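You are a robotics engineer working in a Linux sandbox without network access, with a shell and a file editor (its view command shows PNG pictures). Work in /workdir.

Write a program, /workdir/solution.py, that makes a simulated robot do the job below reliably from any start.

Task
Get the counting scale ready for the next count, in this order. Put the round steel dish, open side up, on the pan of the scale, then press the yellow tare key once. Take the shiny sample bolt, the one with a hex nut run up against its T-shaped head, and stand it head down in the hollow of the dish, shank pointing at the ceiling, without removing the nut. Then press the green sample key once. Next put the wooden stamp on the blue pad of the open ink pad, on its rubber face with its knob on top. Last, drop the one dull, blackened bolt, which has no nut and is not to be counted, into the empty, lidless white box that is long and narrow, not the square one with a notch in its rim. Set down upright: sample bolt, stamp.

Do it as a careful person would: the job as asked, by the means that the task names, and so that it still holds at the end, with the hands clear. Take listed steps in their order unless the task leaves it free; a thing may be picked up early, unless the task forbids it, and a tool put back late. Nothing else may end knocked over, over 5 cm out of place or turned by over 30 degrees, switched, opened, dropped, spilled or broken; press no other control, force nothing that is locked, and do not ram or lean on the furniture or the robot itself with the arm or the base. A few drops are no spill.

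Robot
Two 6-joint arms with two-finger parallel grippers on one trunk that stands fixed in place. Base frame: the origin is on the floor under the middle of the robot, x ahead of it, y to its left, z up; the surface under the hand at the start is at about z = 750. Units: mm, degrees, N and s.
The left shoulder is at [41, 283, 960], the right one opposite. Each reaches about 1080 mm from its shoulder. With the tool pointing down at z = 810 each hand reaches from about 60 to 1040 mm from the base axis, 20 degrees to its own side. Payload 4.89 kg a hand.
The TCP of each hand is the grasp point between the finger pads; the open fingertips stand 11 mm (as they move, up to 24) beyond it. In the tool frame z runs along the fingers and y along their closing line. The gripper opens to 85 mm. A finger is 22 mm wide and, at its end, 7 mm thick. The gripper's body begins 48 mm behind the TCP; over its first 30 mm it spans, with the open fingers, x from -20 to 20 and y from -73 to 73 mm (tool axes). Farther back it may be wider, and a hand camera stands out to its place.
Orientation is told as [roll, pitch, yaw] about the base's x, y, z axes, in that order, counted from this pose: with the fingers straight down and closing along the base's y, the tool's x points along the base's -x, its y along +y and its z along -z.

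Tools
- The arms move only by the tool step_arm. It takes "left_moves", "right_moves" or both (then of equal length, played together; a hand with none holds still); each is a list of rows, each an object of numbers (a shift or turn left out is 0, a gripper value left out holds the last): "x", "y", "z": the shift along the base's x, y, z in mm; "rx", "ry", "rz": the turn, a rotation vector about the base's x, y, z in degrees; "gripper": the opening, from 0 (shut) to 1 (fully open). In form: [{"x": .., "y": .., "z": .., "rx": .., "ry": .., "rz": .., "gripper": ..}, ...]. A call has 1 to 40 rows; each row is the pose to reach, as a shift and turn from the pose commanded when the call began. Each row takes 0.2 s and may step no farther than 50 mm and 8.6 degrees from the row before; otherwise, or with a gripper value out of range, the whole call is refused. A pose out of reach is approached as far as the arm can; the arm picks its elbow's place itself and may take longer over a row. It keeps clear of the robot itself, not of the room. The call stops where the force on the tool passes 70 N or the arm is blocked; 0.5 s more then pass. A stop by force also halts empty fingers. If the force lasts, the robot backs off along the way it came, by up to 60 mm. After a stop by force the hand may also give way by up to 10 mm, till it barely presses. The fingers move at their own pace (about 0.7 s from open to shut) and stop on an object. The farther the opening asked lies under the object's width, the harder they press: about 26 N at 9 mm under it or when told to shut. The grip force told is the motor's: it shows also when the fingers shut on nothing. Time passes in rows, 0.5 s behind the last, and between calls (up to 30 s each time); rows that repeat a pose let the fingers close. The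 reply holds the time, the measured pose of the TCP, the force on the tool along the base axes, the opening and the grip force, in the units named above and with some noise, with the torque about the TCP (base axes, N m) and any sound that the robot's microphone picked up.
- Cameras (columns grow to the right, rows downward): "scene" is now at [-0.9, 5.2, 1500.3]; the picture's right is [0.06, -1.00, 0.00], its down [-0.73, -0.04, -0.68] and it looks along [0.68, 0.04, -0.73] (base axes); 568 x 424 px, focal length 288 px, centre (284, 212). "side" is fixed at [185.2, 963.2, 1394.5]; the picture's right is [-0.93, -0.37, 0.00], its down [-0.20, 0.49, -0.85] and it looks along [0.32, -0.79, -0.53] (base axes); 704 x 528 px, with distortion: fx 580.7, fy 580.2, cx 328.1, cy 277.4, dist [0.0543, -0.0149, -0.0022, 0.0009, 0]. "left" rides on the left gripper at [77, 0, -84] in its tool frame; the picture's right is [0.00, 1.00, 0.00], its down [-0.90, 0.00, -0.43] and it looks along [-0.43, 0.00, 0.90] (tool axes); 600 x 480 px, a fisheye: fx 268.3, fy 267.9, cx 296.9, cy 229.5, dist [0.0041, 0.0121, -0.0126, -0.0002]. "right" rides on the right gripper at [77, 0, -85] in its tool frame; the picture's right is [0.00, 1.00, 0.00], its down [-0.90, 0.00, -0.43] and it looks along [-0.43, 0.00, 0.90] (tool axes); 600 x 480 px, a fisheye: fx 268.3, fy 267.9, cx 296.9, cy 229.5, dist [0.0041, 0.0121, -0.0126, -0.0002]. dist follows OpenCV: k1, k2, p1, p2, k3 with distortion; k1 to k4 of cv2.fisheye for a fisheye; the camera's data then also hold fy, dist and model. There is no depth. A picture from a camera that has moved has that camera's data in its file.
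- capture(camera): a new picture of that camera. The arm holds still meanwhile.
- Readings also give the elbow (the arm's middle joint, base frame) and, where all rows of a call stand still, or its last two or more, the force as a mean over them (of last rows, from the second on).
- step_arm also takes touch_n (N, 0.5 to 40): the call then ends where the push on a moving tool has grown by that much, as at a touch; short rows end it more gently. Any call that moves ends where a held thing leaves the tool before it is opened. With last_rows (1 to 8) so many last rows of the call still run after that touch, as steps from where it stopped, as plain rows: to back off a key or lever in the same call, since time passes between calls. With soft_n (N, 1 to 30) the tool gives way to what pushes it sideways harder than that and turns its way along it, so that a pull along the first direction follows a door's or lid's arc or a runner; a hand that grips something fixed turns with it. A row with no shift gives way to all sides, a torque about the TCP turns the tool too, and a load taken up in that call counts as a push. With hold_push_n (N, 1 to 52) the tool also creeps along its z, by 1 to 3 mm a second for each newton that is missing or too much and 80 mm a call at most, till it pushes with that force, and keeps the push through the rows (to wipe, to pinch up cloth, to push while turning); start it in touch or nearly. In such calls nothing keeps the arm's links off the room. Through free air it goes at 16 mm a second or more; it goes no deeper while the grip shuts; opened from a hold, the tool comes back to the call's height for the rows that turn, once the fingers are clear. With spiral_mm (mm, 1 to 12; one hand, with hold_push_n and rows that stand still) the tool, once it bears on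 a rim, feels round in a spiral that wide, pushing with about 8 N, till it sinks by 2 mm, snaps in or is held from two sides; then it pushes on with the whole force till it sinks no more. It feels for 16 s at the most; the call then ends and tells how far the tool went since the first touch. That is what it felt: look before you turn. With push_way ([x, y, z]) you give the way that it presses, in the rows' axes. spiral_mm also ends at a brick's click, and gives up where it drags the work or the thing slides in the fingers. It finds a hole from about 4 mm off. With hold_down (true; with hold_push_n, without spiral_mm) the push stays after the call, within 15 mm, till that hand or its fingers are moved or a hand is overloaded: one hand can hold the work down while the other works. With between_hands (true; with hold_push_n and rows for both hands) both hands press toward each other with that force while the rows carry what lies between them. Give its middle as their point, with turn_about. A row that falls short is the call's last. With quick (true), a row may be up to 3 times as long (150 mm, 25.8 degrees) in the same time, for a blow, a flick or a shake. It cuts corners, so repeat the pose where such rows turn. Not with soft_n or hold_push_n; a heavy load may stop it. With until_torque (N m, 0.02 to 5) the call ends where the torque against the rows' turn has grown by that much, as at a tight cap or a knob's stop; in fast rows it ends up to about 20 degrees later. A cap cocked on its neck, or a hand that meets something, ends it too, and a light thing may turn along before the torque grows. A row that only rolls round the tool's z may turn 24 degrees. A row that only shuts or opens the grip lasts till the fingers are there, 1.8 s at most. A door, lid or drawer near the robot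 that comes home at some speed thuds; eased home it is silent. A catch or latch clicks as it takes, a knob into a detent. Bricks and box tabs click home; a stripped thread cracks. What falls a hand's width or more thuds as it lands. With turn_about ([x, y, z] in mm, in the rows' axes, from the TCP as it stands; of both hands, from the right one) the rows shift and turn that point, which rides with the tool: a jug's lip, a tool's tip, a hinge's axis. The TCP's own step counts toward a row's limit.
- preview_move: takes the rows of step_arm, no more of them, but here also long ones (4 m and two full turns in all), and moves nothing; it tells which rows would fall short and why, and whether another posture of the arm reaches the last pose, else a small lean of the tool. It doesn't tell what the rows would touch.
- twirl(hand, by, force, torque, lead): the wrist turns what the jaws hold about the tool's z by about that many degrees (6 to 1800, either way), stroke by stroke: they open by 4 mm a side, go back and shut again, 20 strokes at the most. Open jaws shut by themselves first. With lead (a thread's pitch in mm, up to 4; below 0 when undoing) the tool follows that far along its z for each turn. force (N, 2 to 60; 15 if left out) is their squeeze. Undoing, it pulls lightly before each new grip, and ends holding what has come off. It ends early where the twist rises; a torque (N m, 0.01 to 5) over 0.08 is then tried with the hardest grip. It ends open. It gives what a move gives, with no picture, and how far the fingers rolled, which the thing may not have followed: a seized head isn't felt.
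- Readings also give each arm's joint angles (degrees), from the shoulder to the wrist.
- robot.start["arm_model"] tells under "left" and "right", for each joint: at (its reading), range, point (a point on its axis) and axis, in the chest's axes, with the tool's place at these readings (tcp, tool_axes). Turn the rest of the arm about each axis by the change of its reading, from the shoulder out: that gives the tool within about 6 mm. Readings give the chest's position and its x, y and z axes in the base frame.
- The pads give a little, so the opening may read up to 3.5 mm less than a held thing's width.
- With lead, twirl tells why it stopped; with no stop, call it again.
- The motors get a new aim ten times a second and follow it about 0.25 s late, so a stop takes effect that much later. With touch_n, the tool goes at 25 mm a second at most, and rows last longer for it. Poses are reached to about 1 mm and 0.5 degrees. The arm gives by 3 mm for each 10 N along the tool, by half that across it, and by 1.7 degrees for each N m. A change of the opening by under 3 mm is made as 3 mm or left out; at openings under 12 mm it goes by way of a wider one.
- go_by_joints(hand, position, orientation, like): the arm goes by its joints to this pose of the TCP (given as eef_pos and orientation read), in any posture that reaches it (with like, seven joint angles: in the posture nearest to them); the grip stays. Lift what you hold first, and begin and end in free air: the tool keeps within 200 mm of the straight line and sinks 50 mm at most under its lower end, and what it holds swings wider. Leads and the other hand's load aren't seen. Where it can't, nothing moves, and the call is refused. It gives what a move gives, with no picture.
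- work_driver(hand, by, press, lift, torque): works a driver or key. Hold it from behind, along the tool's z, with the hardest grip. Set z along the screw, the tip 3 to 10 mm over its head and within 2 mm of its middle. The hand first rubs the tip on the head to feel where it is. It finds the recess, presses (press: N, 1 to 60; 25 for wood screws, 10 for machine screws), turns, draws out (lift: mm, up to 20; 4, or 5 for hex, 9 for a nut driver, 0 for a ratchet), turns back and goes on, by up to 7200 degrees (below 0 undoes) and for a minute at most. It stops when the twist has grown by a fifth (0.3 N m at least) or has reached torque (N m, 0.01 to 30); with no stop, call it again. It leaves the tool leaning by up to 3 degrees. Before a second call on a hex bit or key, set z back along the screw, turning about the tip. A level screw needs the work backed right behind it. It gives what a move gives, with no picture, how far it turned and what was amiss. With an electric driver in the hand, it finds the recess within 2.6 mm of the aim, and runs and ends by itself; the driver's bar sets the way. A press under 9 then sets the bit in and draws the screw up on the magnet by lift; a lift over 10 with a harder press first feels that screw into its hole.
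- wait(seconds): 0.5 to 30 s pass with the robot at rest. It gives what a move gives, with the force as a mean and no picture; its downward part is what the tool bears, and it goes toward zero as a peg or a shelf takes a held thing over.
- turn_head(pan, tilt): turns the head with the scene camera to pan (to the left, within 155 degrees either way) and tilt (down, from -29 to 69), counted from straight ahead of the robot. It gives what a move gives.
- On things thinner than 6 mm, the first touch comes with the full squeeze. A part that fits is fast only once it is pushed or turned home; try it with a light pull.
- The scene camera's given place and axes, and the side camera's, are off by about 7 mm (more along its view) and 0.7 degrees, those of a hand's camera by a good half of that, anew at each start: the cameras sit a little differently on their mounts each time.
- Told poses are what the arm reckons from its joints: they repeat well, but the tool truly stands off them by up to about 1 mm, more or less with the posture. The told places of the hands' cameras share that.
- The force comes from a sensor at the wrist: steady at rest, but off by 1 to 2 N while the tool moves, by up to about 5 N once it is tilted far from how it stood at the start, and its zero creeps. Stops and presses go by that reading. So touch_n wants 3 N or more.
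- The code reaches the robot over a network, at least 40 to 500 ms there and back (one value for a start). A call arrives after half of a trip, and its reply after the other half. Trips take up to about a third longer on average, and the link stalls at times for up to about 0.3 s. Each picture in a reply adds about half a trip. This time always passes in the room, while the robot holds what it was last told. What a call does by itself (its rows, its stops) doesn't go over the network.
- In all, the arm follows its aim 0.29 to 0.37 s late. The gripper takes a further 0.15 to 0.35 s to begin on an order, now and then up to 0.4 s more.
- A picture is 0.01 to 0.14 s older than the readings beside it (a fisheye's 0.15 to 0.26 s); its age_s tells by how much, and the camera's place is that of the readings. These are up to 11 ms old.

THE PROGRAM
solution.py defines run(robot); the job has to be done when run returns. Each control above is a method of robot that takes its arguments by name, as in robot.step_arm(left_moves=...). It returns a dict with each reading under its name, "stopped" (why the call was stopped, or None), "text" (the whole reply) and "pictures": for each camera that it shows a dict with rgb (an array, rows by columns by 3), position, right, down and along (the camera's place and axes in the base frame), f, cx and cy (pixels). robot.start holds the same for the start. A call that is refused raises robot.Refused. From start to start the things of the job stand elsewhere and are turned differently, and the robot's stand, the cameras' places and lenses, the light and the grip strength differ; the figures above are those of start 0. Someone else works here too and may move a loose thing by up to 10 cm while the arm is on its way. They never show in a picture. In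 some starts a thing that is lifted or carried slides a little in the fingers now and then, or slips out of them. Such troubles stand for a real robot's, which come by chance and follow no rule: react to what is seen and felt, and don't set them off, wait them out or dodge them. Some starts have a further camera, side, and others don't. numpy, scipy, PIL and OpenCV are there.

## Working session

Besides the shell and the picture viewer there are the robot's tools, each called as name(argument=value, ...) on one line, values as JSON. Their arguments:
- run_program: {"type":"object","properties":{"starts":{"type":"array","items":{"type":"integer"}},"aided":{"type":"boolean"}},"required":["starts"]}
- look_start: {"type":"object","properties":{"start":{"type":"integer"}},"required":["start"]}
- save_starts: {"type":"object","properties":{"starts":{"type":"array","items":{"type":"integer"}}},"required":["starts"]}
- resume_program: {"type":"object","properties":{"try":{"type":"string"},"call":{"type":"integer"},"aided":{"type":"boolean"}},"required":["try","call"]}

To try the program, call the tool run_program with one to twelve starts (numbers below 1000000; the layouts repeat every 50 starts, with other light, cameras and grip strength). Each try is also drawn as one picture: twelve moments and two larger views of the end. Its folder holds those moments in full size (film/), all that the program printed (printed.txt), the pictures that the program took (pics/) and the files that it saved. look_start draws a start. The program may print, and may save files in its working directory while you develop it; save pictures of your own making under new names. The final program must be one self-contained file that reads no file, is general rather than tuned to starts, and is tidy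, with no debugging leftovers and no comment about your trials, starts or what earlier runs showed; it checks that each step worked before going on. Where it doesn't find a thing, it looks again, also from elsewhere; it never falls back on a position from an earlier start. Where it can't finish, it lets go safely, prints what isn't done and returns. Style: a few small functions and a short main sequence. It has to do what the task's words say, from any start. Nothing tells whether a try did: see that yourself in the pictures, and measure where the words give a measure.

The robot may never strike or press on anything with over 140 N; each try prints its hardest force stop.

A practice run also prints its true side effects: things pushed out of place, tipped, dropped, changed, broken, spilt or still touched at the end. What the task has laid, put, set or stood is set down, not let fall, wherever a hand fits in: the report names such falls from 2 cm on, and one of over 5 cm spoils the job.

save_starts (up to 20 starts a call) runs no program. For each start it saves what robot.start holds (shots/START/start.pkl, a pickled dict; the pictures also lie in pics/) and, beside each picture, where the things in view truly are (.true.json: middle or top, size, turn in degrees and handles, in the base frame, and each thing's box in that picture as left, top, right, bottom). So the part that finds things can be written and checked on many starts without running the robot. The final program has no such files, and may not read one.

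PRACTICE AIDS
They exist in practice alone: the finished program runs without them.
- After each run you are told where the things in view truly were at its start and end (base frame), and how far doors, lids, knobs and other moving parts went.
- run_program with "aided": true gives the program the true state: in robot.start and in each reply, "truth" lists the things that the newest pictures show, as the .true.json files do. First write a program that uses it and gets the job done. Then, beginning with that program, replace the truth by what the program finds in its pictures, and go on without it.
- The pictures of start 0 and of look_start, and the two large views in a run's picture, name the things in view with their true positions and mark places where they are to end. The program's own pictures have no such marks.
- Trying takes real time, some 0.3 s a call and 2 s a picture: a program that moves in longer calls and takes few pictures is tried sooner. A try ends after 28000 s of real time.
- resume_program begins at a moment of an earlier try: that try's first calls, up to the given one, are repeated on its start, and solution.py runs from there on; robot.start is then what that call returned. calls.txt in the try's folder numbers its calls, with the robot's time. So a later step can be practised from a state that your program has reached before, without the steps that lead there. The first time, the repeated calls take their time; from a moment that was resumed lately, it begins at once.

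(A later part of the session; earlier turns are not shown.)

run_program(starts=[228,229], aided=false)

```text
start 228: the program ran to its end; ended at 517 s after 324 calls; force stops 0; side effects: none; picture: runs/028_start228/film.png
truly, at the start (base frame, mm): steel parts dish middle [417.0, 107.0, 771.0], turned 101.0 degrees; scale pan top [485.0, -250.0, 812.0], turned -90.0 degrees; tare key middle [371.0, -274.0, 789.0], slid to -0.0 (shut 0.0, open 2.0); sample bolt middle [570.0, 2.0, 757.0], turned 90.0 degrees; dish top [417.0, 107.0, 764.0], turned 101.0 degrees; sample key middle [371.0, -300.0, 789.0], slid to -0.0 (shut 0.0, open 2.0); rubber stamp middle [543.0, 481.0, 789.0], turned 140.0 degrees; ink pad top [494.0, 340.0, 764.0], turned 92.0 degrees; blackened t-bolt middle [591.0, 93.0, 755.0], turned 151.0 degrees; oblong lidless box middle [1037.0, 226.0, 800.0], turned -139.0 degrees; shipping carton near flap middle [792.0, -190.0, 1113.0], turned to -0.0 degrees (shut 0.0, open 150.0); scale pan middle [485.0, -250.0, 808.0], turned -90.0 degrees; counting scale middle [455.0, -250.0, 777.0], turned -90.0 degrees; clear key middle [371.0, -327.0, 789.0], slid to -0.0 (shut 0.0, open 2.0); shipping carton right flap middle [908.0, -324.0, 1119.0], turned to -0.0 degrees (shut 0.0, open 150.0); t-bolt middle [823.0, 435.0, 755.0], turned 82.0 degrees
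truly, at the end (base frame, mm): steel parts dish middle [487.0, -251.0, 833.0], turned 103.0 degrees; scale pan top [485.0, -250.0, 812.0], turned -90.0 degrees; tare key middle [371.0, -274.0, 789.0], slid to -0.0 (shut 0.0, open 2.0); sample bolt middle [490.0, -254.0, 854.0], turned -90.0 degrees; dish top [487.0, -251.0, 826.0], turned 103.0 degrees; sample key middle [371.0, -300.0, 789.0], slid to -0.0 (shut 0.0, open 2.0); rubber stamp middle [495.0, 343.0, 803.0], turned 95.0 degrees; ink pad top [494.0, 340.0, 764.0], turned 92.0 degrees; blackened t-bolt middle [1035.0, 222.0, 758.0], turned 177.0 degrees; oblong lidless box middle [1037.0, 226.0, 800.0], turned -139.0 degrees; part-filled box left dust flap middle [476.0, -789.0, 865.0], turned to 120.0 degrees (shut 0.0, open 120.0); reject bin middle [460.0, -640.0, 812.0], turned -90.0 degrees; bore gauge middle [400.0, -450.0, 778.0], turned -90.0 degrees; part-filled box lid middle [623.0, -863.0, 948.0], turned to 112.0 degrees (shut 0.0, open 112.0); power key middle [371.0, -353.0, 789.0], slid to -0.0 (shut 0.0, open 2.0); clear key middle [371.0, -327.0, 789.0], slid to -0.0 (shut 0.0, open 2.0)
truly, parts that move: tare key slides from 0 (shut) to 2 (open) mm: -0 at the start, -0 to 1.4 on the way, -0 at the end; sample key slides from 0 (shut) to 2 (open) mm: -0 at the start, -0 to 1.8 on the way, -0 at the end; shipping carton near flap turns from 0 (shut) to 150 (open) degrees: -0 at the start, -0 to -0 on the way, -0 at the end; clear key slides from 0 (shut) to 2 (open) mm: -0 at the start, -0 to -0 on the way, -0 at the end; shipping carton right flap turns from 0 (shut) to 150 (open) degrees: -0 at the start, -0 to -0 on the way, -0 at the end; part-filled box left dust flap turns from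 0 (shut) to 120 (open) degrees: 120 at the start, 120 to 120 on the way, 120 at the end; part-filled box lid turns from 0 (shut) to 112 (open) degrees: 112 at the start, 112 to 112 on the way, 112 at the end; power key slides from 0 (shut) to 2 (open) mm: -0 at the start, -0 to -0 on the way, -0 at the end
Trouble: stopped in row 4 (left hand): the held thing left the tool; the commanded pose is now the measured one
All steps are done.

start 229: the program ran to its end; ended at 520 s after 280 calls; force stops 0; side effects: none; picture: runs/028_start229/film.png
truly, at the start (base frame, mm): steel parts dish middle [356.0, 48.0, 771.0], turned 129.0 degrees; scale pan top [435.0, -200.0, 812.0], turned -90.0 degrees; tare key middle [321.0, -224.0, 789.0], slid to -0.0 (shut 0.0, open 2.0); sample bolt middle [520.0, 52.0, 757.0], turned 90.0 degrees; dish top [356.0, 48.0, 764.0], turned 129.0 degrees; sample key middle [321.0, -250.0, 789.0], slid to -0.0 (shut 0.0, open 2.0); rubber stamp middle [426.0, 548.0, 789.0], turned -147.0 degrees; ink pad top [392.0, 433.0, 764.0], turned 166.0 degrees; blackened t-bolt middle [551.0, 250.0, 755.0], turned 154.0 degrees; oblong lidless box middle [987.0, 276.0, 800.0], turned -139.0 degrees; shipping carton near flap middle [742.0, -140.0, 1113.0], turned to -0.0 degrees (shut 0.0, open 150.0); scale pan middle [435.0, -200.0, 808.0], turned -90.0 degrees; counting scale middle [405.0, -200.0, 777.0], turned -90.0 degrees; t-bolt middle [772.0, 485.0, 755.0], turned 82.0 degrees; t-bolt middle [773.0, 378.0, 755.0], turned 70.0 degrees; t-bolt middle [798.0, 425.0, 755.0], turned -72.0 degrees
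truly, at the end (base frame, mm): steel parts dish middle [436.0, -200.0, 833.0], turned 129.0 degrees; scale pan top [436.0, -200.0, 812.0], turned -90.0 degrees; tare key middle [321.0, -224.0, 789.0], slid to -0.0 (shut 0.0, open 2.0); sample bolt middle [433.0, -197.0, 854.0], turned -90.0 degrees; dish top [436.0, -200.0, 826.0], turned 129.0 degrees; sample key middle [321.0, -250.0, 789.0], slid to -0.0 (shut 0.0, open 2.0); rubber stamp middle [393.0, 432.0, 803.0], turned 164.0 degrees; ink pad top [392.0, 433.0, 764.0], turned 166.0 degrees; blackened t-bolt middle [988.0, 274.0, 758.0], turned -178.0 degrees; oblong lidless box middle [987.0, 276.0, 800.0], turned -139.0 degrees; part-filled box left dust flap middle [426.0, -739.0, 865.0], turned to 120.0 degrees (shut 0.0, open 120.0); part-filled box lid middle [574.0, -812.0, 948.0], turned to 112.0 degrees (shut 0.0, open 112.0); reject bin middle [410.0, -590.0, 812.0], turned -90.0 degrees; bore gauge middle [350.0, -400.0, 778.0], turned -90.0 degrees; ink pad middle [383.0, 398.0, 758.0], turned 166.0 degrees; part-filled box right dust flap middle [434.0, -900.0, 866.0], turned to 115.0 degrees (shut 0.0, open 115.0)
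truly, parts that move: tare key slides from 0 (shut) to 2 (open) mm: -0 at the start, -0 to 1.3 on the way, -0 at the end; sample key slides from 0 (shut) to 2 (open) mm: -0 at the start, -0 to 1.3 on the way, -0 at the end; shipping carton near flap turns from 0 (shut) to 150 (open) degrees: -0 at the start, -0 to -0 on the way, -0 at the end; clear key slides from 0 (shut) to 2 (open) mm: -0 at the start, -0 to -0 on the way, -0 at the end; power key slides from 0 (shut) to 2 (open) mm: -0 at the start, -0 to -0 on the way, -0 at the end; part-filled box left dust flap turns from 0 (shut) to 120 (open) degrees: 120 at the start, 120 to 120 on the way, 120 at the end; part-filled box lid turns from 0 (shut) to 112 (open) degrees: 112 at the start, 112 to 112 on the way, 112 at the end; part-filled box right dust flap turns from 0 (shut) to 115 (open) degrees: 115 at the start, 115 to 115 on the way, 115 at the end
All steps are done.
```

View /workdir/runs/028_start228/film.png

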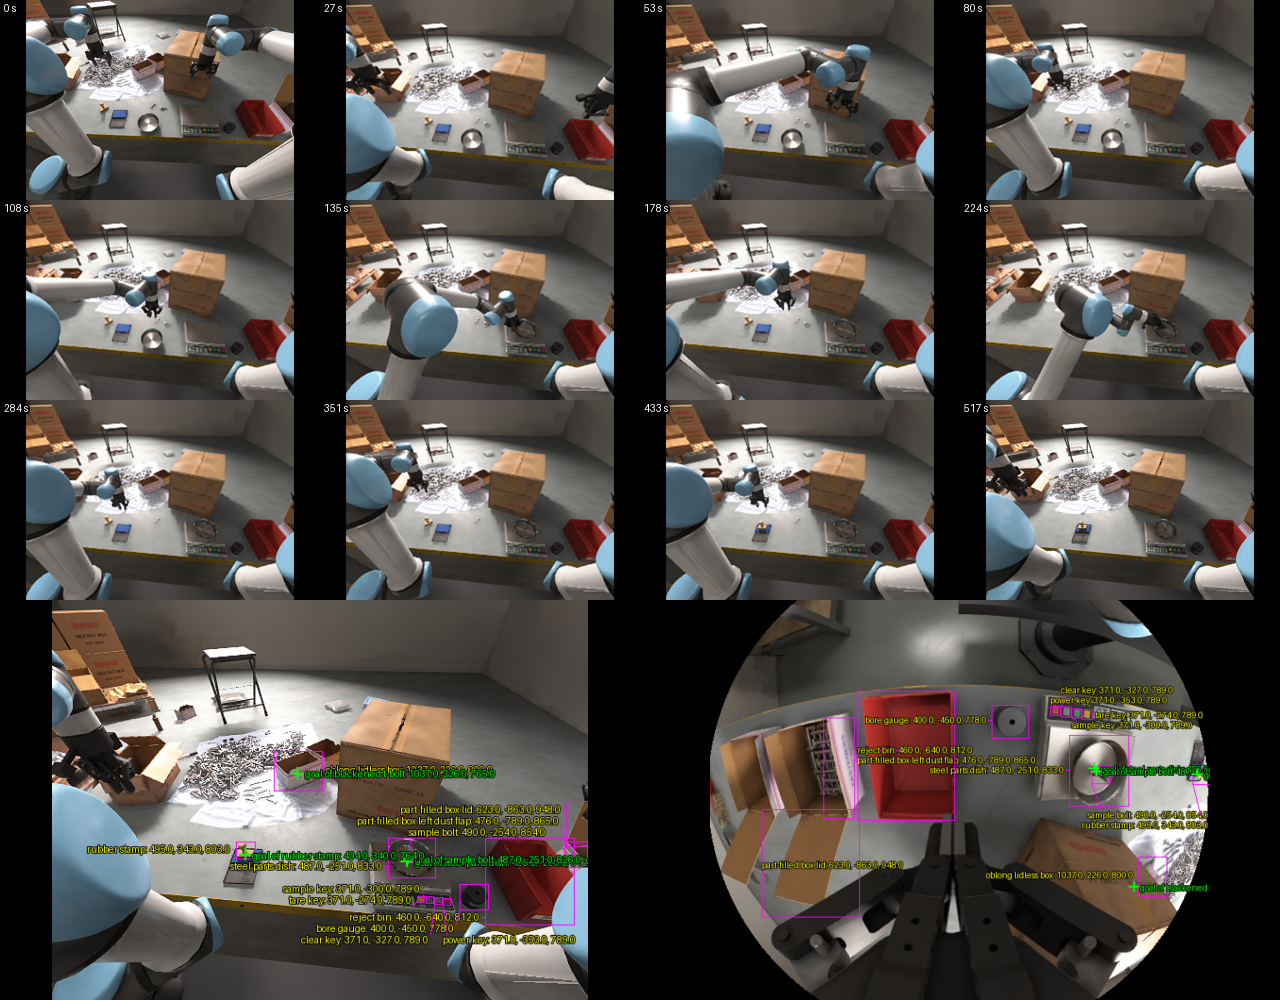

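```bash
cd /workdir && cmp solution.py dev/clean.py && md5sum solution.py && ls runs/028_start228 && grep -n -i "left the tool" runs/028_start228/calls.txt | head; wc -l runs/028_start228/calls.txt; cat runs/028_start228/printed.txt
```

```text
17fe3d67731a9041b6d02200ed700010  solution.py
calls.txt
film
film.png
pics
printed.txt
solution.py
324 runs/028_start228/calls.txt
Trouble: stopped in row 4 (left hand): the held thing left the tool; the commanded pose is now the measured one
All steps are done.
```

run_program(starts=[40,41,42,43,44,45,46,47,48,49], aided=false)

```text
start 40: the program ran to its end; ended at 506 s after 302 calls; force stops 0; side effects: none; picture: runs/029_start40/film.png
truly, at the start (base frame, mm): steel parts dish middle [359.0, -41.0, 771.0], turned 129.0 degrees; scale pan top [435.0, -300.0, 812.0], turned -90.0 degrees; tare key middle [321.0, -324.0, 789.0], slid to -0.0 (shut 0.0, open 2.0); sample bolt middle [520.0, -48.0, 757.0], turned 90.0 degrees; dish top [359.0, -41.0, 764.0], turned 129.0 degrees; sample key middle [321.0, -350.0, 789.0], slid to -0.0 (shut 0.0, open 2.0); rubber stamp middle [515.0, 142.0, 789.0], turned 41.0 degrees; ink pad top [396.0, 195.0, 764.0], turned 162.0 degrees; blackened t-bolt middle [554.0, 254.0, 755.0], turned -119.0 degrees; oblong lidless box middle [987.0, 176.0, 800.0], turned -139.0 degrees; shipping carton near flap middle [742.0, -240.0, 1113.0], turned to -0.0 degrees (shut 0.0, open 150.0); shipping carton right flap middle [858.0, -374.0, 1119.0], turned to -0.0 degrees (shut 0.0, open 150.0); ink pad middle [385.0, 161.0, 758.0], turned 162.0 degrees; shipping carton left flap middle [915.0, -199.0, 1119.0], turned to -0.0 degrees (shut 0.0, open 150.0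); scale pan middle [435.0, -300.0, 808.0], turned -90.0 degrees; hex nut middle [520.0, -31.0, 759.0], turned 90.0 degrees
truly, at the end (base frame, mm): steel parts dish middle [436.0, -300.0, 833.0], turned 129.0 degrees; scale pan top [435.0, -300.0, 812.0], turned -90.0 degrees; tare key middle [321.0, -324.0, 789.0], slid to -0.0 (shut 0.0, open 2.0); sample bolt middle [437.0, -300.0, 854.0], turned -90.0 degrees; dish top [436.0, -300.0, 826.0], turned 129.0 degrees; sample key middle [321.0, -350.0, 789.0], slid to -0.0 (shut 0.0, open 2.0); rubber stamp middle [398.0, 195.0, 803.0], turned -19.0 degrees; ink pad top [396.0, 195.0, 764.0], turned 162.0 degrees; blackened t-bolt middle [985.0, 177.0, 758.0], turned 173.0 degrees; oblong lidless box middle [987.0, 176.0, 800.0], turned -139.0 degrees; reject bin middle [410.0, -690.0, 812.0], turned -90.0 degrees; bore gauge middle [350.0, -500.0, 778.0], turned -90.0 degrees; part-filled box left dust flap middle [426.0, -839.0, 865.0], turned to 120.0 degrees (shut 0.0, open 120.0); power key middle [321.0, -403.0, 789.0], slid to -0.0 (shut 0.0, open 2.0); hex nut middle [437.0, -300.0, 837.0], turned -90.0 degrees; clear key middle [321.0, -377.0, 789.0], slid to -0.0 (shut 0.0, open 2.0)
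truly, parts that move: tare key slides from 0 (shut) to 2 (open) mm: -0 at the start, -0 to 1.9 on the way, -0 at the end; sample key slides from 0 (shut) to 2 (open) mm: -0 at the start, -0 to 2 on the way, -0 at the end; shipping carton near flap turns from 0 (shut) to 150 (open) degrees: -0 at the start, -0 to -0 on the way, -0 at the end; shipping carton right flap turns from 0 (shut) to 150 (open) degrees: -0 at the start, -0 to -0 on the way, -0 at the end; shipping carton left flap turns from 0 (shut) to 150 (open) degrees: -0 at the start, -0 to -0 on the way, -0 at the end; clear key slides from 0 (shut) to 2 (open) mm: -0 at the start, -0 to -0 on the way, -0 at the end; part-filled box left dust flap turns from 0 (shut) to 120 (open) degrees: 120 at the start, 120 to 120 on the way, 120 at the end; power key slides from 0 (shut) to 2 (open) mm: -0 at the start, -0 to -0 on the way, -0 at the end
All steps are done.

start 41: the program ran to its end; ended at 423 s after 290 calls; force stops 0; side effects: none; picture: runs/029_start41/film.png
truly, at the start (base frame, mm): steel parts dish middle [401.0, 78.0, 771.0], turned -4.0 degrees; scale pan top [485.0, -200.0, 812.0], turned -90.0 degrees; tare key middle [371.0, -224.0, 789.0], slid to -0.0 (shut 0.0, open 2.0); sample bolt middle [570.0, 52.0, 757.0], turned 90.0 degrees; dish top [401.0, 78.0, 764.0], turned -4.0 degrees; sample key middle [371.0, -250.0, 789.0], slid to -0.0 (shut 0.0, open 2.0); rubber stamp middle [560.0, 572.0, 789.0], turned 87.0 degrees; ink pad top [372.0, 497.0, 764.0], turned -112.0 degrees; blackened t-bolt middle [562.0, 313.0, 755.0], turned 151.0 degrees; oblong lidless box middle [1037.0, 276.0, 800.0], turned -139.0 degrees; shipping carton near flap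 middle [792.0, -140.0, 1113.0], turned to -0.0 degrees (shut 0.0, open 150.0); scale pan middle [485.0, -200.0, 808.0], turned -90.0 degrees; hex nut middle [570.0, 69.0, 759.0], turned 90.0 degrees; ink pad middle [405.0, 483.0, 758.0], turned -112.0 degrees; counting scale middle [455.0, -200.0, 777.0], turned -90.0 degrees; shipping carton left flap middle [965.0, -99.0, 1119.0], turned to -0.0 degrees (shut 0.0, open 150.0)
truly, at the end (base frame, mm): steel parts dish middle [487.0, -201.0, 833.0], turned -4.0 degrees; scale pan top [485.0, -200.0, 812.0], turned -90.0 degrees; tare key middle [371.0, -224.0, 789.0], slid to -0.0 (shut 0.0, open 2.0); sample bolt middle [484.0, -200.0, 854.0], turned -90.0 degrees; dish top [487.0, -201.0, 826.0], turned -4.0 degrees; sample key middle [371.0, -250.0, 789.0], slid to -0.0 (shut 0.0, open 2.0); rubber stamp middle [372.0, 494.0, 803.0], turned 67.0 degrees; ink pad top [372.0, 497.0, 764.0], turned -112.0 degrees; blackened t-bolt middle [1037.0, 274.0, 758.0], turned -180.0 degrees; oblong lidless box middle [1037.0, 276.0, 800.0], turned -139.0 degrees; part-filled box left dust flap middle [476.0, -739.0, 865.0], turned to 120.0 degrees (shut 0.0, open 120.0); reject bin middle [460.0, -590.0, 812.0], turned -90.0 degrees; part-filled box lid middle [623.0, -813.0, 948.0], turned to 112.0 degrees (shut 0.0, open 112.0); ink pad middle [405.0, 483.0, 758.0], turned -112.0 degrees; bore gauge middle [400.0, -400.0, 778.0], turned -90.0 degrees; power key middle [371.0, -303.0, 789.0], slid to -0.0 (shut 0.0, open 2.0)
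truly, parts that move: tare key slides from 0 (shut) to 2 (open) mm: -0 at the start, -0 to 1.4 on the way, -0 at the end; sample key slides from 0 (shut) to 2 (open) mm: -0 at the start, -0 to 2 on the way, -0 at the end; shipping carton near flap turns from 0 (shut) to 150 (open) degrees: -0 at the start, -0 to -0 on the way, -0 at the end; shipping carton left flap turns from 0 (shut) to 150 (open) degrees: -0 at the start, -0 to -0 on the way, -0 at the end; part-filled box left dust flap turns from 0 (shut) to 120 (open) degrees: 120 at the start, 120 to 120 on the way, 120 at the end; part-filled box lid turns from 0 (shut) to 112 (open) degrees: 112 at the start, 112 to 112 on the way, 112 at the end; power key slides from 0 (shut) to 2 (open) mm: -0 at the start, -0 to -0 on the way, -0 at the end; clear key slides from 0 (shut) to 2 (open) mm: -0 at the start, -0 to -0 on the way, -0 at the end
All steps are done.

start 42: the program ran to its end; ended at 459 s after 284 calls; force stops 0; side effects: none; picture: runs/029_start42/film.png
truly, at the start (base frame, mm): steel parts dish middle [389.0, 44.0, 771.0], turned -60.0 degrees; scale pan top [435.0, -250.0, 812.0], turned -90.0 degrees; tare key middle [321.0, -274.0, 789.0], slid to -0.0 (shut 0.0, open 2.0); sample bolt middle [520.0, 2.0, 757.0], turned 90.0 degrees; dish top [389.0, 44.0, 764.0], turned -60.0 degrees; sample key middle [321.0, -300.0, 789.0], slid to -0.0 (shut 0.0, open 2.0); rubber stamp middle [354.0, 382.0, 789.0], turned -48.0 degrees; ink pad top [312.0, 261.0, 764.0], turned -105.0 degrees; blackened t-bolt middle [535.0, 96.0, 755.0], turned 141.0 degrees; oblong lidless box middle [987.0, 226.0, 800.0], turned -139.0 degrees; shipping carton near flap middle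 [742.0, -190.0, 1113.0], turned to -0.0 degrees (shut 0.0, open 150.0); shipping carton right flap middle [858.0, -324.0, 1119.0], turned to -0.0 degrees (shut 0.0, open 150.0); scale pan middle [435.0, -250.0, 808.0], turned -90.0 degrees; counting scale middle [405.0, -250.0, 777.0], turned -90.0 degrees; shipping carton left flap middle [915.0, -149.0, 1119.0], turned to -0.0 degrees (shut 0.0, open 150.0); clear key middle [321.0, -327.0, 789.0], slid to -0.0 (shut 0.0, open 2.0)
truly, at the end (base frame, mm): steel parts dish middle [435.0, -250.0, 833.0], turned -60.0 degrees; scale pan top [435.0, -250.0, 812.0], turned -90.0 degrees; tare key middle [321.0, -274.0, 789.0], slid to -0.0 (shut 0.0, open 2.0); sample bolt middle [433.0, -249.0, 854.0], turned -89.0 degrees; dish top [435.0, -250.0, 826.0], turned -60.0 degrees; sample key middle [321.0, -300.0, 789.0], slid to -0.0 (shut 0.0, open 2.0); rubber stamp middle [311.0, 260.0, 803.0], turned 78.0 degrees; ink pad top [312.0, 261.0, 764.0], turned -105.0 degrees; blackened t-bolt middle [984.0, 224.0, 758.0], turned 178.0 degrees; oblong lidless box middle [987.0, 226.0, 800.0], turned -139.0 degrees; part-filled box left dust flap middle [426.0, -789.0, 865.0], turned to 120.0 degrees (shut 0.0, open 120.0); reject bin middle [410.0, -640.0, 812.0], turned -90.0 degrees; bore gauge middle [350.0, -450.0, 778.0], turned -90.0 degrees; part-filled box lid middle [573.0, -863.0, 948.0], turned to 112.0 degrees (shut 0.0, open 112.0); power key middle [321.0, -353.0, 789.0], slid to -0.0 (shut 0.0, open 2.0); clear key middle [321.0, -327.0, 789.0], slid to -0.0 (shut 0.0, open 2.0)
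truly, parts that move: tare key slides from 0 (shut) to 2 (open) mm: -0 at the start, -0 to 1.2 on the way, -0 at the end; sample key slides from 0 (shut) to 2 (open) mm: -0 at the start, -0 to 1.6 on the way, -0 at the end; shipping carton near flap turns from 0 (shut) to 150 (open) degrees: -0 at the start, -0 to -0 on the way, -0 at the end; shipping carton right flap turns from 0 (shut) to 150 (open) degrees: -0 at the start, -0 to -0 on the way, -0 at the end; shipping carton left flap turns from 0 (shut) to 150 (open) degrees: -0 at the start, -0 to -0 on the way, -0 at the end; clear key slides from 0 (shut) to 2 (open) mm: -0 at the start, -0 to -0 on the way, -0 at the end; power key slides from 0 (shut) to 2 (open) mm: -0 at the start, -0 to -0 on the way, -0 at the end; part-filled box left dust flap turns from 0 (shut) to 120 (open) degrees: 120 at the start, 120 to 120 on the way, 120 at the end
All steps are done.

start 43: the program ran to its end; ended at 485 s after 284 calls; force stops 0; side effects: none; picture: runs/029_start43/film.png
truly, at the start (base frame, mm): steel parts dish middle [373.0, 72.0, 771.0], turned 84.0 degrees; scale pan top [435.0, -300.0, 812.0], turned -90.0 degrees; tare key middle [321.0, -324.0, 789.0], slid to -0.0 (shut 0.0, open 2.0); sample bolt middle [520.0, -48.0, 757.0], turned 90.0 degrees; dish top [373.0, 72.0, 764.0], turned 84.0 degrees; sample key middle [321.0, -350.0, 789.0], slid to -0.0 (shut 0.0, open 2.0); rubber stamp middle [549.0, 155.0, 789.0], turned 120.0 degrees; ink pad top [367.0, 443.0, 764.0], turned 173.0 degrees; blackened t-bolt middle [394.0, 276.0, 755.0], turned 119.0 degrees; oblong lidless box middle [987.0, 176.0, 800.0], turned -139.0 degrees; shipping carton near flap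 middle [742.0, -240.0, 1113.0], turned to -0.0 degrees (shut 0.0, open 150.0); scale pan middle [435.0, -300.0, 808.0], turned -90.0 degrees; counting scale middle [405.0, -300.0, 777.0], turned -90.0 degrees; hex nut middle [520.0, -31.0, 759.0], turned 90.0 degrees; shipping carton right flap middle [858.0, -374.0, 1119.0], turned to -0.0 degrees (shut 0.0, open 150.0); shipping carton left flap middle [915.0, -199.0, 1119.0], turned to -0.0 degrees (shut 0.0, open 150.0)
truly, at the end (base frame, mm): steel parts dish middle [432.0, -300.0, 833.0], turned 82.0 degrees; scale pan top [436.0, -300.0, 812.0], turned -90.0 degrees; tare key middle [321.0, -324.0, 789.0], slid to -0.0 (shut 0.0, open 2.0); sample bolt middle [433.0, -304.0, 854.0], turned -89.0 degrees; dish top [432.0, -300.0, 826.0], turned 82.0 degrees; sample key middle [321.0, -350.0, 789.0], slid to -0.0 (shut 0.0, open 2.0); rubber stamp middle [362.0, 443.0, 803.0], turned 175.0 degrees; ink pad top [367.0, 443.0, 764.0], turned 173.0 degrees; blackened t-bolt middle [989.0, 169.0, 758.0], turned 166.0 degrees; oblong lidless box middle [987.0, 176.0, 800.0], turned -139.0 degrees; reject bin middle [410.0, -690.0, 812.0], turned -90.0 degrees; bore gauge middle [350.0, -500.0, 778.0], turned -90.0 degrees; part-filled box left dust flap middle [426.0, -839.0, 865.0], turned to 120.0 degrees (shut 0.0, open 120.0); hex nut middle [433.0, -304.0, 837.0], turned -89.0 degrees; power key middle [321.0, -403.0, 789.0], slid to -0.0 (shut 0.0, open 2.0); clear key middle [321.0, -377.0, 789.0], slid to -0.0 (shut 0.0, open 2.0)
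truly, parts that move: tare key slides from 0 (shut) to 2 (open) mm: -0 at the start, -0 to 1.6 on the way, -0 at the end; sample key slides from 0 (shut) to 2 (open) mm: -0 at the start, -0 to 1.3 on the way, -0 at the end; shipping carton near flap turns from 0 (shut) to 150 (open) degrees: -0 at the start, -0 to -0 on the way, -0 at the end; shipping carton right flap turns from 0 (shut) to 150 (open) degrees: -0 at the start, -0 to -0 on the way, -0 at the end; shipping carton left flap turns from 0 (shut) to 150 (open) degrees: -0 at the start, -0 to -0 on the way, -0 at the end; clear key slides from 0 (shut) to 2 (open) mm: -0 at the start, -0 to -0 on the way, -0 at the end; power key slides from 0 (shut) to 2 (open) mm: -0 at the start, -0 to -0 on the way, -0 at the end; part-filled box left dust flap turns from 0 (shut) to 120 (open) degrees: 120 at the start, 120 to 120 on the way, 120 at the end
All steps are done.

start 44: the program ran to its end; ended at 481 s after 284 calls; force stops 0; side effects: none; picture: runs/029_start44/film.png
truly, at the start (base frame, mm): steel parts dish middle [406.0, 59.0, 771.0], turned 46.0 degrees; scale pan top [485.0, -250.0, 812.0], turned -90.0 degrees; tare key middle [371.0, -274.0, 789.0], slid to -0.0 (shut 0.0, open 2.0); sample bolt middle [570.0, 2.0, 757.0], turned 90.0 degrees; dish top [406.0, 59.0, 764.0], turned 46.0 degrees; sample key middle [371.0, -300.0, 789.0], slid to -0.0 (shut 0.0, open 2.0); rubber stamp middle [500.0, 450.0, 789.0], turned 60.0 degrees; ink pad top [405.0, 327.0, 764.0], turned -140.0 degrees; blackened t-bolt middle [562.0, 374.0, 755.0], turned -90.0 degrees; oblong lidless box middle [1037.0, 226.0, 800.0], turned -139.0 degrees; shipping carton near flap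 middle [792.0, -190.0, 1113.0], turned to -0.0 degrees (shut 0.0, open 150.0); ink pad middle [428.0, 299.0, 758.0], turned -140.0 degrees; scale pan middle [485.0, -250.0, 808.0], turned -90.0 degrees; counting scale middle [455.0, -250.0, 777.0], turned -90.0 degrees; shipping carton right flap middle [908.0, -324.0, 1119.0], turned to -0.0 degrees (shut 0.0, open 150.0); free end of the plastic sheet middle [804.0, 289.0, 752.0], its own corners [[659.0, 662.0, 750.0], [757.0, 83.0, 751.0], [1031.0, 35.0, 750.0], [798.0, 643.0, 751.0]], 100% lying open
truly, at the end (base frame, mm): steel parts dish middle [487.0, -250.0, 833.0], turned 47.0 degrees; scale pan top [485.0, -250.0, 812.0], turned -90.0 degrees; tare key middle [371.0, -274.0, 789.0], slid to -0.0 (shut 0.0, open 2.0); sample bolt middle [484.0, -247.0, 854.0], turned -90.0 degrees; dish top [487.0, -250.0, 826.0], turned 47.0 degrees; sample key middle [371.0, -300.0, 789.0], slid to -0.0 (shut 0.0, open 2.0); rubber stamp middle [403.0, 326.0, 803.0], turned 41.0 degrees; ink pad top [405.0, 327.0, 764.0], turned -140.0 degrees; blackened t-bolt middle [1035.0, 226.0, 758.0], turned 175.0 degrees; oblong lidless box middle [1037.0, 226.0, 800.0], turned -139.0 degrees; part-filled box left dust flap middle [476.0, -789.0, 865.0], turned to 120.0 degrees (shut 0.0, open 120.0); reject bin middle [460.0, -640.0, 812.0], turned -90.0 degrees; bore gauge middle [400.0, -450.0, 778.0], turned -90.0 degrees; part-filled box lid middle [624.0, -862.0, 948.0], turned to 112.0 degrees (shut 0.0, open 112.0); power key middle [371.0, -353.0, 789.0], slid to -0.0 (shut 0.0, open 2.0); clear key middle [371.0, -327.0, 789.0], slid to -0.0 (shut 0.0, open 2.0)
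truly, parts that move: tare key slides from 0 (shut) to 2 (open) mm: -0 at the start, -0 to 2 on the way, -0 at the end; sample key slides from 0 (shut) to 2 (open) mm: -0 at the start, -0 to 1.2 on the way, -0 at the end; shipping carton near flap turns from 0 (shut) to 150 (open) degrees: -0 at the start, -0 to -0 on the way, -0 at the end; shipping carton right flap turns from 0 (shut) to 150 (open) degrees: -0 at the start, -0 to -0 on the way, -0 at the end; clear key slides from 0 (shut) to 2 (open) mm: -0 at the start, -0 to -0 on the way, -0 at the end; power key slides from 0 (shut) to 2 (open) mm: -0 at the start, -0 to -0 on the way, -0 at the end; part-filled box left dust flap turns from 0 (shut) to 120 (open) degrees: 120 at the start, 120 to 120 on the way, 120 at the end; part-filled box lid turns from 0 (shut) to 112 (open) degrees: 112 at the start, 112 to 112 on the way, 112 at the end
All steps are done.

start 45: the program ran to its end; ended at 414 s after 281 calls; force stops 0; side effects: none; picture: runs/029_start45/film.png
truly, at the start (base frame, mm): steel parts dish middle [403.0, 1.0, 771.0], turned 169.0 degrees; scale pan top [435.0, -250.0, 812.0], turned -90.0 degrees; tare key middle [321.0, -274.0, 789.0], slid to -0.0 (shut 0.0, open 2.0); sample bolt middle [520.0, 2.0, 757.0], turned 90.0 degrees; dish top [403.0, 1.0, 764.0], turned 169.0 degrees; sample key middle [321.0, -300.0, 789.0], slid to -0.0 (shut 0.0, open 2.0); rubber stamp middle [544.0, 409.0, 789.0], turned -95.0 degrees; ink pad top [351.0, 296.0, 764.0], turned -50.0 degrees; blackened t-bolt middle [504.0, 144.0, 755.0], turned -4.0 degrees; oblong lidless box middle [987.0, 226.0, 800.0], turned -139.0 degrees; shipping carton near flap middle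 [742.0, -190.0, 1113.0], turned to -0.0 degrees (shut 0.0, open 150.0); shipping carton right flap middle [858.0, -324.0, 1119.0], turned to -0.0 degrees (shut 0.0, open 150.0); scale pan middle [435.0, -250.0, 808.0], turned -90.0 degrees; shipping carton left flap middle [915.0, -149.0, 1119.0], turned to -0.0 degrees (shut 0.0, open 150.0); counting scale middle [405.0, -250.0, 777.0], turned -90.0 degrees; ink pad middle [379.0, 319.0, 758.0], turned -50.0 degrees
truly, at the end (base frame, mm): steel parts dish middle [437.0, -250.0, 833.0], turned 171.0 degrees; scale pan top [435.0, -250.0, 812.0], turned -90.0 degrees; tare key middle [321.0, -274.0, 789.0], slid to -0.0 (shut 0.0, open 2.0); sample bolt middle [440.0, -250.0, 854.0], turned -90.0 degrees; dish top [437.0, -250.0, 826.0], turned 171.0 degrees; sample key middle [321.0, -300.0, 789.0], slid to -0.0 (shut 0.0, open 2.0); rubber stamp middle [349.0, 298.0, 803.0], turned 128.0 degrees; ink pad top [351.0, 296.0, 764.0], turned -50.0 degrees; blackened t-bolt middle [999.0, 224.0, 758.0], turned -1.0 degrees; oblong lidless box middle [987.0, 226.0, 800.0], turned -139.0 degrees; part-filled box left dust flap middle [426.0, -789.0, 865.0], turned to 120.0 degrees (shut 0.0, open 120.0); reject bin middle [410.0, -640.0, 812.0], turned -90.0 degrees; part-filled box lid middle [573.0, -863.0, 948.0], turned to 112.0 degrees (shut 0.0, open 112.0); bore gauge middle [350.0, -450.0, 778.0], turned -90.0 degrees; power key middle [321.0, -353.0, 789.0], slid to -0.0 (shut 0.0, open 2.0); clear key middle [321.0, -327.0, 789.0], slid to -0.0 (shut 0.0, open 2.0)
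truly, parts that move: tare key slides from 0 (shut) to 2 (open) mm: -0 at the start, -0 to 1.6 on the way, -0 at the end; sample key slides from 0 (shut) to 2 (open) mm: -0 at the start, -0 to 1.6 on the way, -0 at the end; shipping carton near flap turns from 0 (shut) to 150 (open) degrees: -0 at the start, -0 to -0 on the way, -0 at the end; shipping carton right flap turns from 0 (shut) to 150 (open) degrees: -0 at the start, -0 to -0 on the way, -0 at the end; shipping carton left flap turns from 0 (shut) to 150 (open) degrees: -0 at the start, -0 to -0 on the way, -0 at the end; clear key slides from 0 (shut) to 2 (open) mm: -0 at the start, -0 to -0 on the way, -0 at the end; power key slides from 0 (shut) to 2 (open) mm: -0 at the start, -0 to -0 on the way, -0 at the end; part-filled box left dust flap turns from 0 (shut) to 120 (open) degrees: 120 at the start, 120 to 120 on the way, 120 at the end
All steps are done.

start 46: the program ran to its end; ended at 460 s after 311 calls; force stops 0; side effects: none; picture: runs/029_start46/film.png
truly, at the start (base frame, mm): steel parts dish middle [346.0, 10.0, 771.0], turned -18.0 degrees; scale pan top [435.0, -250.0, 812.0], turned -90.0 degrees; tare key middle [321.0, -274.0, 789.0], slid to -0.0 (shut 0.0, open 2.0); sample bolt middle [520.0, 2.0, 757.0], turned 90.0 degrees; dish top [346.0, 10.0, 764.0], turned -18.0 degrees; sample key middle [321.0, -300.0, 789.0], slid to -0.0 (shut 0.0, open 2.0); rubber stamp middle [471.0, 472.0, 789.0], turned -86.0 degrees; ink pad top [472.0, 230.0, 764.0], turned -174.0 degrees; blackened t-bolt middle [321.0, 169.0, 755.0], turned -96.0 degrees; oblong lidless box middle [987.0, 226.0, 800.0], turned -139.0 degrees; shipping carton near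 flap middle [742.0, -190.0, 1113.0], turned to -0.0 degrees (shut 0.0, open 150.0); shipping carton right flap middle [858.0, -324.0, 1119.0], turned to -0.0 degrees (shut 0.0, open 150.0); scale pan middle [435.0, -250.0, 808.0], turned -90.0 degrees; ink pad middle [476.0, 194.0, 758.0], turned -174.0 degrees; shipping carton left flap middle [915.0, -149.0, 1119.0], turned to -0.0 degrees (shut 0.0, open 150.0); free end of the plastic sheet middle [754.0, 289.0, 752.0], its own corners [[609.0, 662.0, 750.0], [707.0, 83.0, 751.0], [981.0, 34.0, 750.0], [748.0, 642.0, 751.0]], 100% lying open
truly, at the end (base frame, mm): steel parts dish middle [438.0, -251.0, 833.0], turned -26.0 degrees; scale pan top [435.0, -250.0, 812.0], turned -90.0 degrees; tare key middle [321.0, -274.0, 789.0], slid to -0.0 (shut 0.0, open 2.0); sample bolt middle [441.0, -254.0, 854.0], turned -90.0 degrees; dish top [438.0, -251.0, 826.0], turned -26.0 degrees; sample key middle [321.0, -300.0, 789.0], slid to -0.0 (shut 0.0, open 2.0); rubber stamp middle [470.0, 228.0, 803.0], turned 5.0 degrees; ink pad top [472.0, 230.0, 764.0], turned -174.0 degrees; blackened t-bolt middle [988.0, 222.0, 758.0], turned 176.0 degrees; oblong lidless box middle [988.0, 226.0, 800.0], turned -139.0 degrees; part-filled box left dust flap middle [426.0, -789.0, 865.0], turned to 120.0 degrees (shut 0.0, open 120.0); reject bin middle [410.0, -640.0, 812.0], turned -90.0 degrees; bore gauge middle [350.0, -450.0, 778.0], turned -90.0 degrees; part-filled box lid middle [573.0, -863.0, 948.0], turned to 112.0 degrees (shut 0.0, open 112.0); power key middle [321.0, -353.0, 789.0], slid to -0.0 (shut 0.0, open 2.0); hex nut middle [441.0, -254.0, 837.0], turned -90.0 degrees
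truly, parts that move: tare key slides from 0 (shut) to 2 (open) mm: -0 at the start, -0 to 2 on the way, -0 at the end; sample key slides from 0 (shut) to 2 (open) mm: -0 at the start, -0 to 2 on the way, -0 at the end; shipping carton near flap turns from 0 (shut) to 150 (open) degrees: -0 at the start, -0 to -0 on the way, -0 at the end; shipping carton right flap turns from 0 (shut) to 150 (open) degrees: -0 at the start, -0 to -0 on the way, -0 at the end; shipping carton left flap turns from 0 (shut) to 150 (open) degrees: -0 at the start, -0 to -0 on the way, -0 at the end; clear key slides from 0 (shut) to 2 (open) mm: -0 at the start, -0 to -0 on the way, -0 at the end; part-filled box left dust flap turns from 0 (shut) to 120 (open) degrees: 120 at the start, 120 to 120 on the way, 120 at the end; part-filled box lid turns from 0 (shut) to 112 (open) degrees: 112 at the start, 112 to 112 on the way, 112 at the end
Trouble: stopped in row 7 (left hand): the held thing left the tool; the commanded pose is now the measured one
All steps are done.

start 47: the program ran to its end; ended at 420 s after 280 calls; force stops 0; side effects: none; picture: runs/029_start47/film.png
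truly, at the start (base frame, mm): steel parts dish middle [407.0, -41.0, 771.0], turned 80.0 degrees; scale pan top [435.0, -300.0, 812.0], turned -90.0 degrees; tare key middle [321.0, -324.0, 789.0], slid to -0.0 (shut 0.0, open 2.0); sample bolt middle [520.0, -48.0, 757.0], turned 90.0 degrees; dish top [407.0, -41.0, 764.0], turned 80.0 degrees; sample key middle [321.0, -350.0, 789.0], slid to -0.0 (shut 0.0, open 2.0); rubber stamp middle [353.0, 423.0, 789.0], turned -35.0 degrees; ink pad top [389.0, 317.0, 764.0], turned -163.0 degrees; blackened t-bolt middle [536.0, 89.0, 755.0], turned 38.0 degrees; oblong lidless box middle [987.0, 176.0, 800.0], turned -139.0 degrees; shipping carton near flap middle [742.0, -240.0, 1113.0], turned to -0.0 degrees (shut 0.0, open 150.0); scale pan middle [435.0, -300.0, 808.0], turned -90.0 degrees; shipping carton right flap middle [858.0, -374.0, 1119.0], turned to -0.0 degrees (shut 0.0, open 150.0); shipping carton left flap middle [915.0, -199.0, 1119.0], turned to -0.0 degrees (shut 0.0, open 150.0); counting scale middle [405.0, -300.0, 777.0], turned -90.0 degrees; hex nut middle [520.0, -31.0, 759.0], turned 90.0 degrees
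truly, at the end (base frame, mm): steel parts dish middle [433.0, -300.0, 833.0], turned 78.0 degrees; scale pan top [436.0, -300.0, 812.0], turned -90.0 degrees; tare key middle [321.0, -324.0, 789.0], slid to -0.0 (shut 0.0, open 2.0); sample bolt middle [434.0, -301.0, 854.0], turned -90.0 degrees; dish top [433.0, -300.0, 826.0], turned 78.0 degrees; sample key middle [321.0, -350.0, 789.0], slid to -0.0 (shut 0.0, open 2.0); rubber stamp middle [387.0, 315.0, 803.0], turned 18.0 degrees; ink pad top [389.0, 317.0, 764.0], turned -163.0 degrees; blackened t-bolt middle [991.0, 176.0, 758.0], turned -5.0 degrees; oblong lidless box middle [987.0, 176.0, 800.0], turned -139.0 degrees; reject bin middle [410.0, -690.0, 812.0], turned -90.0 degrees; bore gauge middle [350.0, -500.0, 778.0], turned -90.0 degrees; part-filled box left dust flap middle [426.0, -839.0, 865.0], turned to 120.0 degrees (shut 0.0, open 120.0); power key middle [321.0, -403.0, 789.0], slid to -0.0 (shut 0.0, open 2.0); hex nut middle [434.0, -301.0, 837.0], turned -90.0 degrees; clear key middle [321.0, -377.0, 789.0], slid to -0.0 (shut 0.0, open 2.0)
truly, parts that move: tare key slides from 0 (shut) to 2 (open) mm: -0 at the start, -0 to 1.7 on the way, -0 at the end; sample key slides from 0 (shut) to 2 (open) mm: -0 at the start, -0 to 1.6 on the way, -0 at the end; shipping carton near flap turns from 0 (shut) to 150 (open) degrees: -0 at the start, -0 to -0 on the way, -0 at the end; shipping carton right flap turns from 0 (shut) to 150 (open) degrees: -0 at the start, -0 to -0 on the way, -0 at the end; shipping carton left flap turns from 0 (shut) to 150 (open) degrees: -0 at the start, -0 to -0 on the way, -0 at the end; clear key slides from 0 (shut) to 2 (open) mm: -0 at the start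, -0 to -0 on the way, -0 at the end; power key slides from 0 (shut) to 2 (open) mm: -0 at the start, -0 to -0 on the way, -0 at the end; part-filled box left dust flap turns from 0 (shut) to 120 (open) degrees: 120 at the start, 120 to 120 on the way, 120 at the end
All steps are done.

start 48: the program ran to its end; ended at 444 s after 284 calls; force stops 0; side effects: none; picture: runs/029_start48/film.png
truly, at the start (base frame, mm): steel parts dish middle [365.0, 11.0, 771.0], turned -168.0 degrees; scale pan top [435.0, -250.0, 812.0], turned -90.0 degrees; tare key middle [321.0, -274.0, 789.0], slid to -0.0 (shut 0.0, open 2.0); sample bolt middle [520.0, 2.0, 757.0], turned 90.0 degrees; dish top [365.0, 11.0, 764.0], turned -168.0 degrees; sample key middle [321.0, -300.0, 789.0], slid to -0.0 (shut 0.0, open 2.0); rubber stamp middle [513.0, 384.0, 789.0], turned -173.0 degrees; ink pad top [406.0, 457.0, 764.0], turned 108.0 degrees; blackened t-bolt middle [452.0, 293.0, 755.0], turned -147.0 degrees; oblong lidless box middle [987.0, 226.0, 800.0], turned -139.0 degrees; shipping carton near flap middle [742.0, -190.0, 1113.0], turned to -0.0 degrees (shut 0.0, open 150.0); scale pan middle [435.0, -250.0, 808.0], turned -90.0 degrees; shipping carton right flap middle [858.0, -324.0, 1119.0], turned to -0.0 degrees (shut 0.0, open 150.0); shipping carton left flap middle [915.0, -149.0, 1119.0], turned to -0.0 degrees (shut 0.0, open 150.0); counting scale middle [405.0, -250.0, 777.0], turned -90.0 degrees; hex nut middle [520.0, 19.0, 759.0], turned 90.0 degrees
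truly, at the end (base frame, mm): steel parts dish middle [435.0, -250.0, 833.0], turned -168.0 degrees; scale pan top [435.0, -250.0, 812.0], turned -90.0 degrees; tare key middle [321.0, -274.0, 789.0], slid to -0.0 (shut 0.0, open 2.0); sample bolt middle [436.0, -251.0, 854.0], turned -91.0 degrees; dish top [435.0, -250.0, 826.0], turned -168.0 degrees; sample key middle [321.0, -300.0, 789.0], slid to -0.0 (shut 0.0, open 2.0); rubber stamp middle [405.0, 457.0, 803.0], turned 106.0 degrees; ink pad top [406.0, 457.0, 764.0], turned 108.0 degrees; blackened t-bolt middle [985.0, 224.0, 758.0], turned 179.0 degrees; oblong lidless box middle [987.0, 226.0, 800.0], turned -139.0 degrees; part-filled box left dust flap middle [426.0, -789.0, 865.0], turned to 120.0 degrees (shut 0.0, open 120.0); reject bin middle [410.0, -640.0, 812.0], turned -90.0 degrees; part-filled box lid middle [574.0, -862.0, 948.0], turned to 112.0 degrees (shut 0.0, open 112.0); bore gauge middle [350.0, -450.0, 778.0], turned -90.0 degrees; ink pad middle [371.0, 446.0, 758.0], turned 108.0 degrees; power key middle [321.0, -353.0, 789.0], slid to -0.0 (shut 0.0, open 2.0)
truly, parts that move: tare key slides from 0 (shut) to 2 (open) mm: -0 at the start, -0 to 1.4 on the way, -0 at the end; sample key slides from 0 (shut) to 2 (open) mm: -0 at the start, -0 to 2 on the way, -0 at the end; shipping carton near flap turns from 0 (shut) to 150 (open) degrees: -0 at the start, -0 to -0 on the way, -0 at the end; shipping carton right flap turns from 0 (shut) to 150 (open) degrees: -0 at the start, -0 to -0 on the way, -0 at the end; shipping carton left flap turns from 0 (shut) to 150 (open) degrees: -0 at the start, -0 to -0 on the way, -0 at the end; part-filled box left dust flap turns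 from 0 (shut) to 120 (open) degrees: 120 at the start, 120 to 120 on the way, 120 at the end; part-filled box lid turns from 0 (shut) to 112 (open) degrees: 112 at the start, 112 to 112 on the way, 112 at the end; power key slides from 0 (shut) to 2 (open) mm: -0 at the start, -0 to -0 on the way, -0 at the end
All steps are done.

start 49: the program ran to its end; ended at 451 s after 280 calls; force stops 0; side effects: none; picture: runs/029_start49/film.png
truly, at the start (base frame, mm): steel parts dish middle [355.0, 44.0, 771.0], turned -77.0 degrees; scale pan top [435.0, -200.0, 812.0], turned -90.0 degrees; tare key middle [321.0, -224.0, 789.0], slid to -0.0 (shut 0.0, open 2.0); sample bolt middle [520.0, 52.0, 757.0], turned 90.0 degrees; dish top [355.0, 44.0, 764.0], turned -77.0 degrees; sample key middle [321.0, -250.0, 789.0], slid to -0.0 (shut 0.0, open 2.0); rubber stamp middle [531.0, 142.0, 789.0], turned 54.0 degrees; ink pad top [334.0, 320.0, 764.0], turned -90.0 degrees; blackened t-bolt middle [456.0, 222.0, 755.0], turned -168.0 degrees; oblong lidless box middle [987.0, 276.0, 800.0], turned -139.0 degrees; shipping carton near flap middle [742.0, -140.0, 1113.0], turned to -0.0 degrees (shut 0.0, open 150.0); scale pan middle [435.0, -200.0, 808.0], turned -90.0 degrees; counting scale middle [405.0, -200.0, 777.0], turned -90.0 degrees; shipping carton right flap middle [858.0, -274.0, 1119.0], turned to -0.0 degrees (shut 0.0, open 150.0); hex nut middle [520.0, 69.0, 759.0], turned 90.0 degrees; shipping carton left flap middle [915.0, -99.0, 1119.0], turned to -0.0 degrees (shut 0.0, open 150.0)
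truly, at the end (base frame, mm): steel parts dish middle [436.0, -199.0, 833.0], turned -77.0 degrees; scale pan top [435.0, -200.0, 812.0], turned -90.0 degrees; tare key middle [321.0, -224.0, 789.0], slid to -0.0 (shut 0.0, open 2.0); sample bolt middle [433.0, -200.0, 854.0], turned -91.0 degrees; dish top [436.0, -199.0, 826.0], turned -77.0 degrees; sample key middle [321.0, -250.0, 789.0], slid to -0.0 (shut 0.0, open 2.0); rubber stamp middle [334.0, 320.0, 803.0], turned 89.0 degrees; ink pad top [334.0, 320.0, 764.0], turned -90.0 degrees; blackened t-bolt middle [985.0, 274.0, 758.0], turned -179.0 degrees; oblong lidless box middle [987.0, 276.0, 800.0], turned -139.0 degrees; part-filled box left dust flap middle [426.0, -739.0, 865.0], turned to 120.0 degrees (shut 0.0, open 120.0); part-filled box lid middle [573.0, -813.0, 948.0], turned to 112.0 degrees (shut 0.0, open 112.0); reject bin middle [410.0, -590.0, 812.0], turned -90.0 degrees; bore gauge middle [350.0, -400.0, 778.0], turned -90.0 degrees; part-filled box right dust flap middle [434.0, -900.0, 866.0], turned to 115.0 degrees (shut 0.0, open 115.0); t-bolt middle [428.0, -792.0, 768.0], turned -177.0 degrees
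truly, parts that move: tare key slides from 0 (shut) to 2 (open) mm: -0 at the start, -0 to 1.4 on the way, -0 at the end; sample key slides from 0 (shut) to 2 (open) mm: -0 at the start, -0 to 1.5 on the way, -0 at the end; shipping carton near flap turns from 0 (shut) to 150 (open) degrees: -0 at the start, -0 to -0 on the way, -0 at the end; shipping carton right flap turns from 0 (shut) to 150 (open) degrees: -0 at the start, -0 to -0 on the way, -0 at the end; shipping carton left flap turns from 0 (shut) to 150 (open) degrees: -0 at the start, -0 to -0 on the way, -0 at the end; clear key slides from 0 (shut) to 2 (open) mm: -0 at the start, -0 to -0 on the way, -0 at the end; power key slides from 0 (shut) to 2 (open) mm: -0 at the start, -0 to -0 on the way, -0 at the end; part-filled box left dust flap turns from 0 (shut) to 120 (open) degrees: 120 at the start, 120 to 120 on the way, 120 at the end
All steps are done.
```

```bash
cd /workdir && cmp solution.py runs/029_start46/solution.py && echo same && sed -n 1,4p runs/029_start46/calls.txt | cut -c1-260; echo ...; 
for d in runs/028_start22* runs/029_start4*; do echo "$d right-hand touch calls: $(grep -c 'right_moves.*touch_n\|touch_n.*right_moves' $d/calls.txt)"; done; grep -n -i "stop\|left the" runs/029_start46/calls.txt | cut -c1-260 | head -20; ls runs/029_start46/pics | head -80; ls runs/029_start46/film
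```

```text
same
1 1.4 s step_arm
2 4.2 s step_arm
3 5.9 s step_arm
4 8.5 s step_arm
...
runs/028_start228 right-hand touch calls: 0
runs/028_start229 right-hand touch calls: 0
runs/029_start40 right-hand touch calls: 0
runs/029_start41 right-hand touch calls: 0
runs/029_start42 right-hand touch calls: 0
runs/029_start43 right-hand touch calls: 0
runs/029_start44 right-hand touch calls: 0
runs/029_start45 right-hand touch calls: 0
runs/029_start46 right-hand touch calls: 0
runs/029_start47 right-hand touch calls: 0
runs/029_start48 right-hand touch calls: 0
runs/029_start49 right-hand touch calls: 0
000_left.json
000_left.png
000_right.json
000_right.png
000_scene.json
000_scene.png
000_side.json
000_side.png
008_scene.json
008_scene.png
013_right.json
013_right.png
017_right.json
017_right.png
020_right.json
020_right.png
024_right.json
024_right.png
027_right.json
027_right.png
031_right.json
031_right.png
037_left.json
037_left.png
041_left.json
041_left.png
044_left.json
044_left.png
048_left.json
048_left.png
051_left.json
051_left.png
055_left.json
055_left.png
061_left.json
061_left.png
066_left.json
066_left.png
073_left.json
073_left.png
077_left.json
077_left.png
086_left.json
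086_left.png
109_left.json
109_left.png
114_left.json
114_left.png
122_left.json
122_left.png
139_left.json
139_left.png
144_left.json
144_left.png
150_right.json
150_right.png
153_right.json
153_right.png
160_right.json
160_right.png
167_left.json
167_left.png
172_left.json
172_left.png
181_left.json
181_left.png
191_left.json
191_left.png
200_left.json
200_left.png
203_left.json
203_left.png
207_left.json
207_left.png
212_right.json
212_right.png
216_right.json
216_right.png
222_right.json
222_right.png
00_0s.png
01_26s.png
02_48s.png
03_74s.png
04_97s.png
05_123s.png
06_150s.png
07_194s.png
08_248s.png
09_312s.png
10_372s.png
11_460s.png
```

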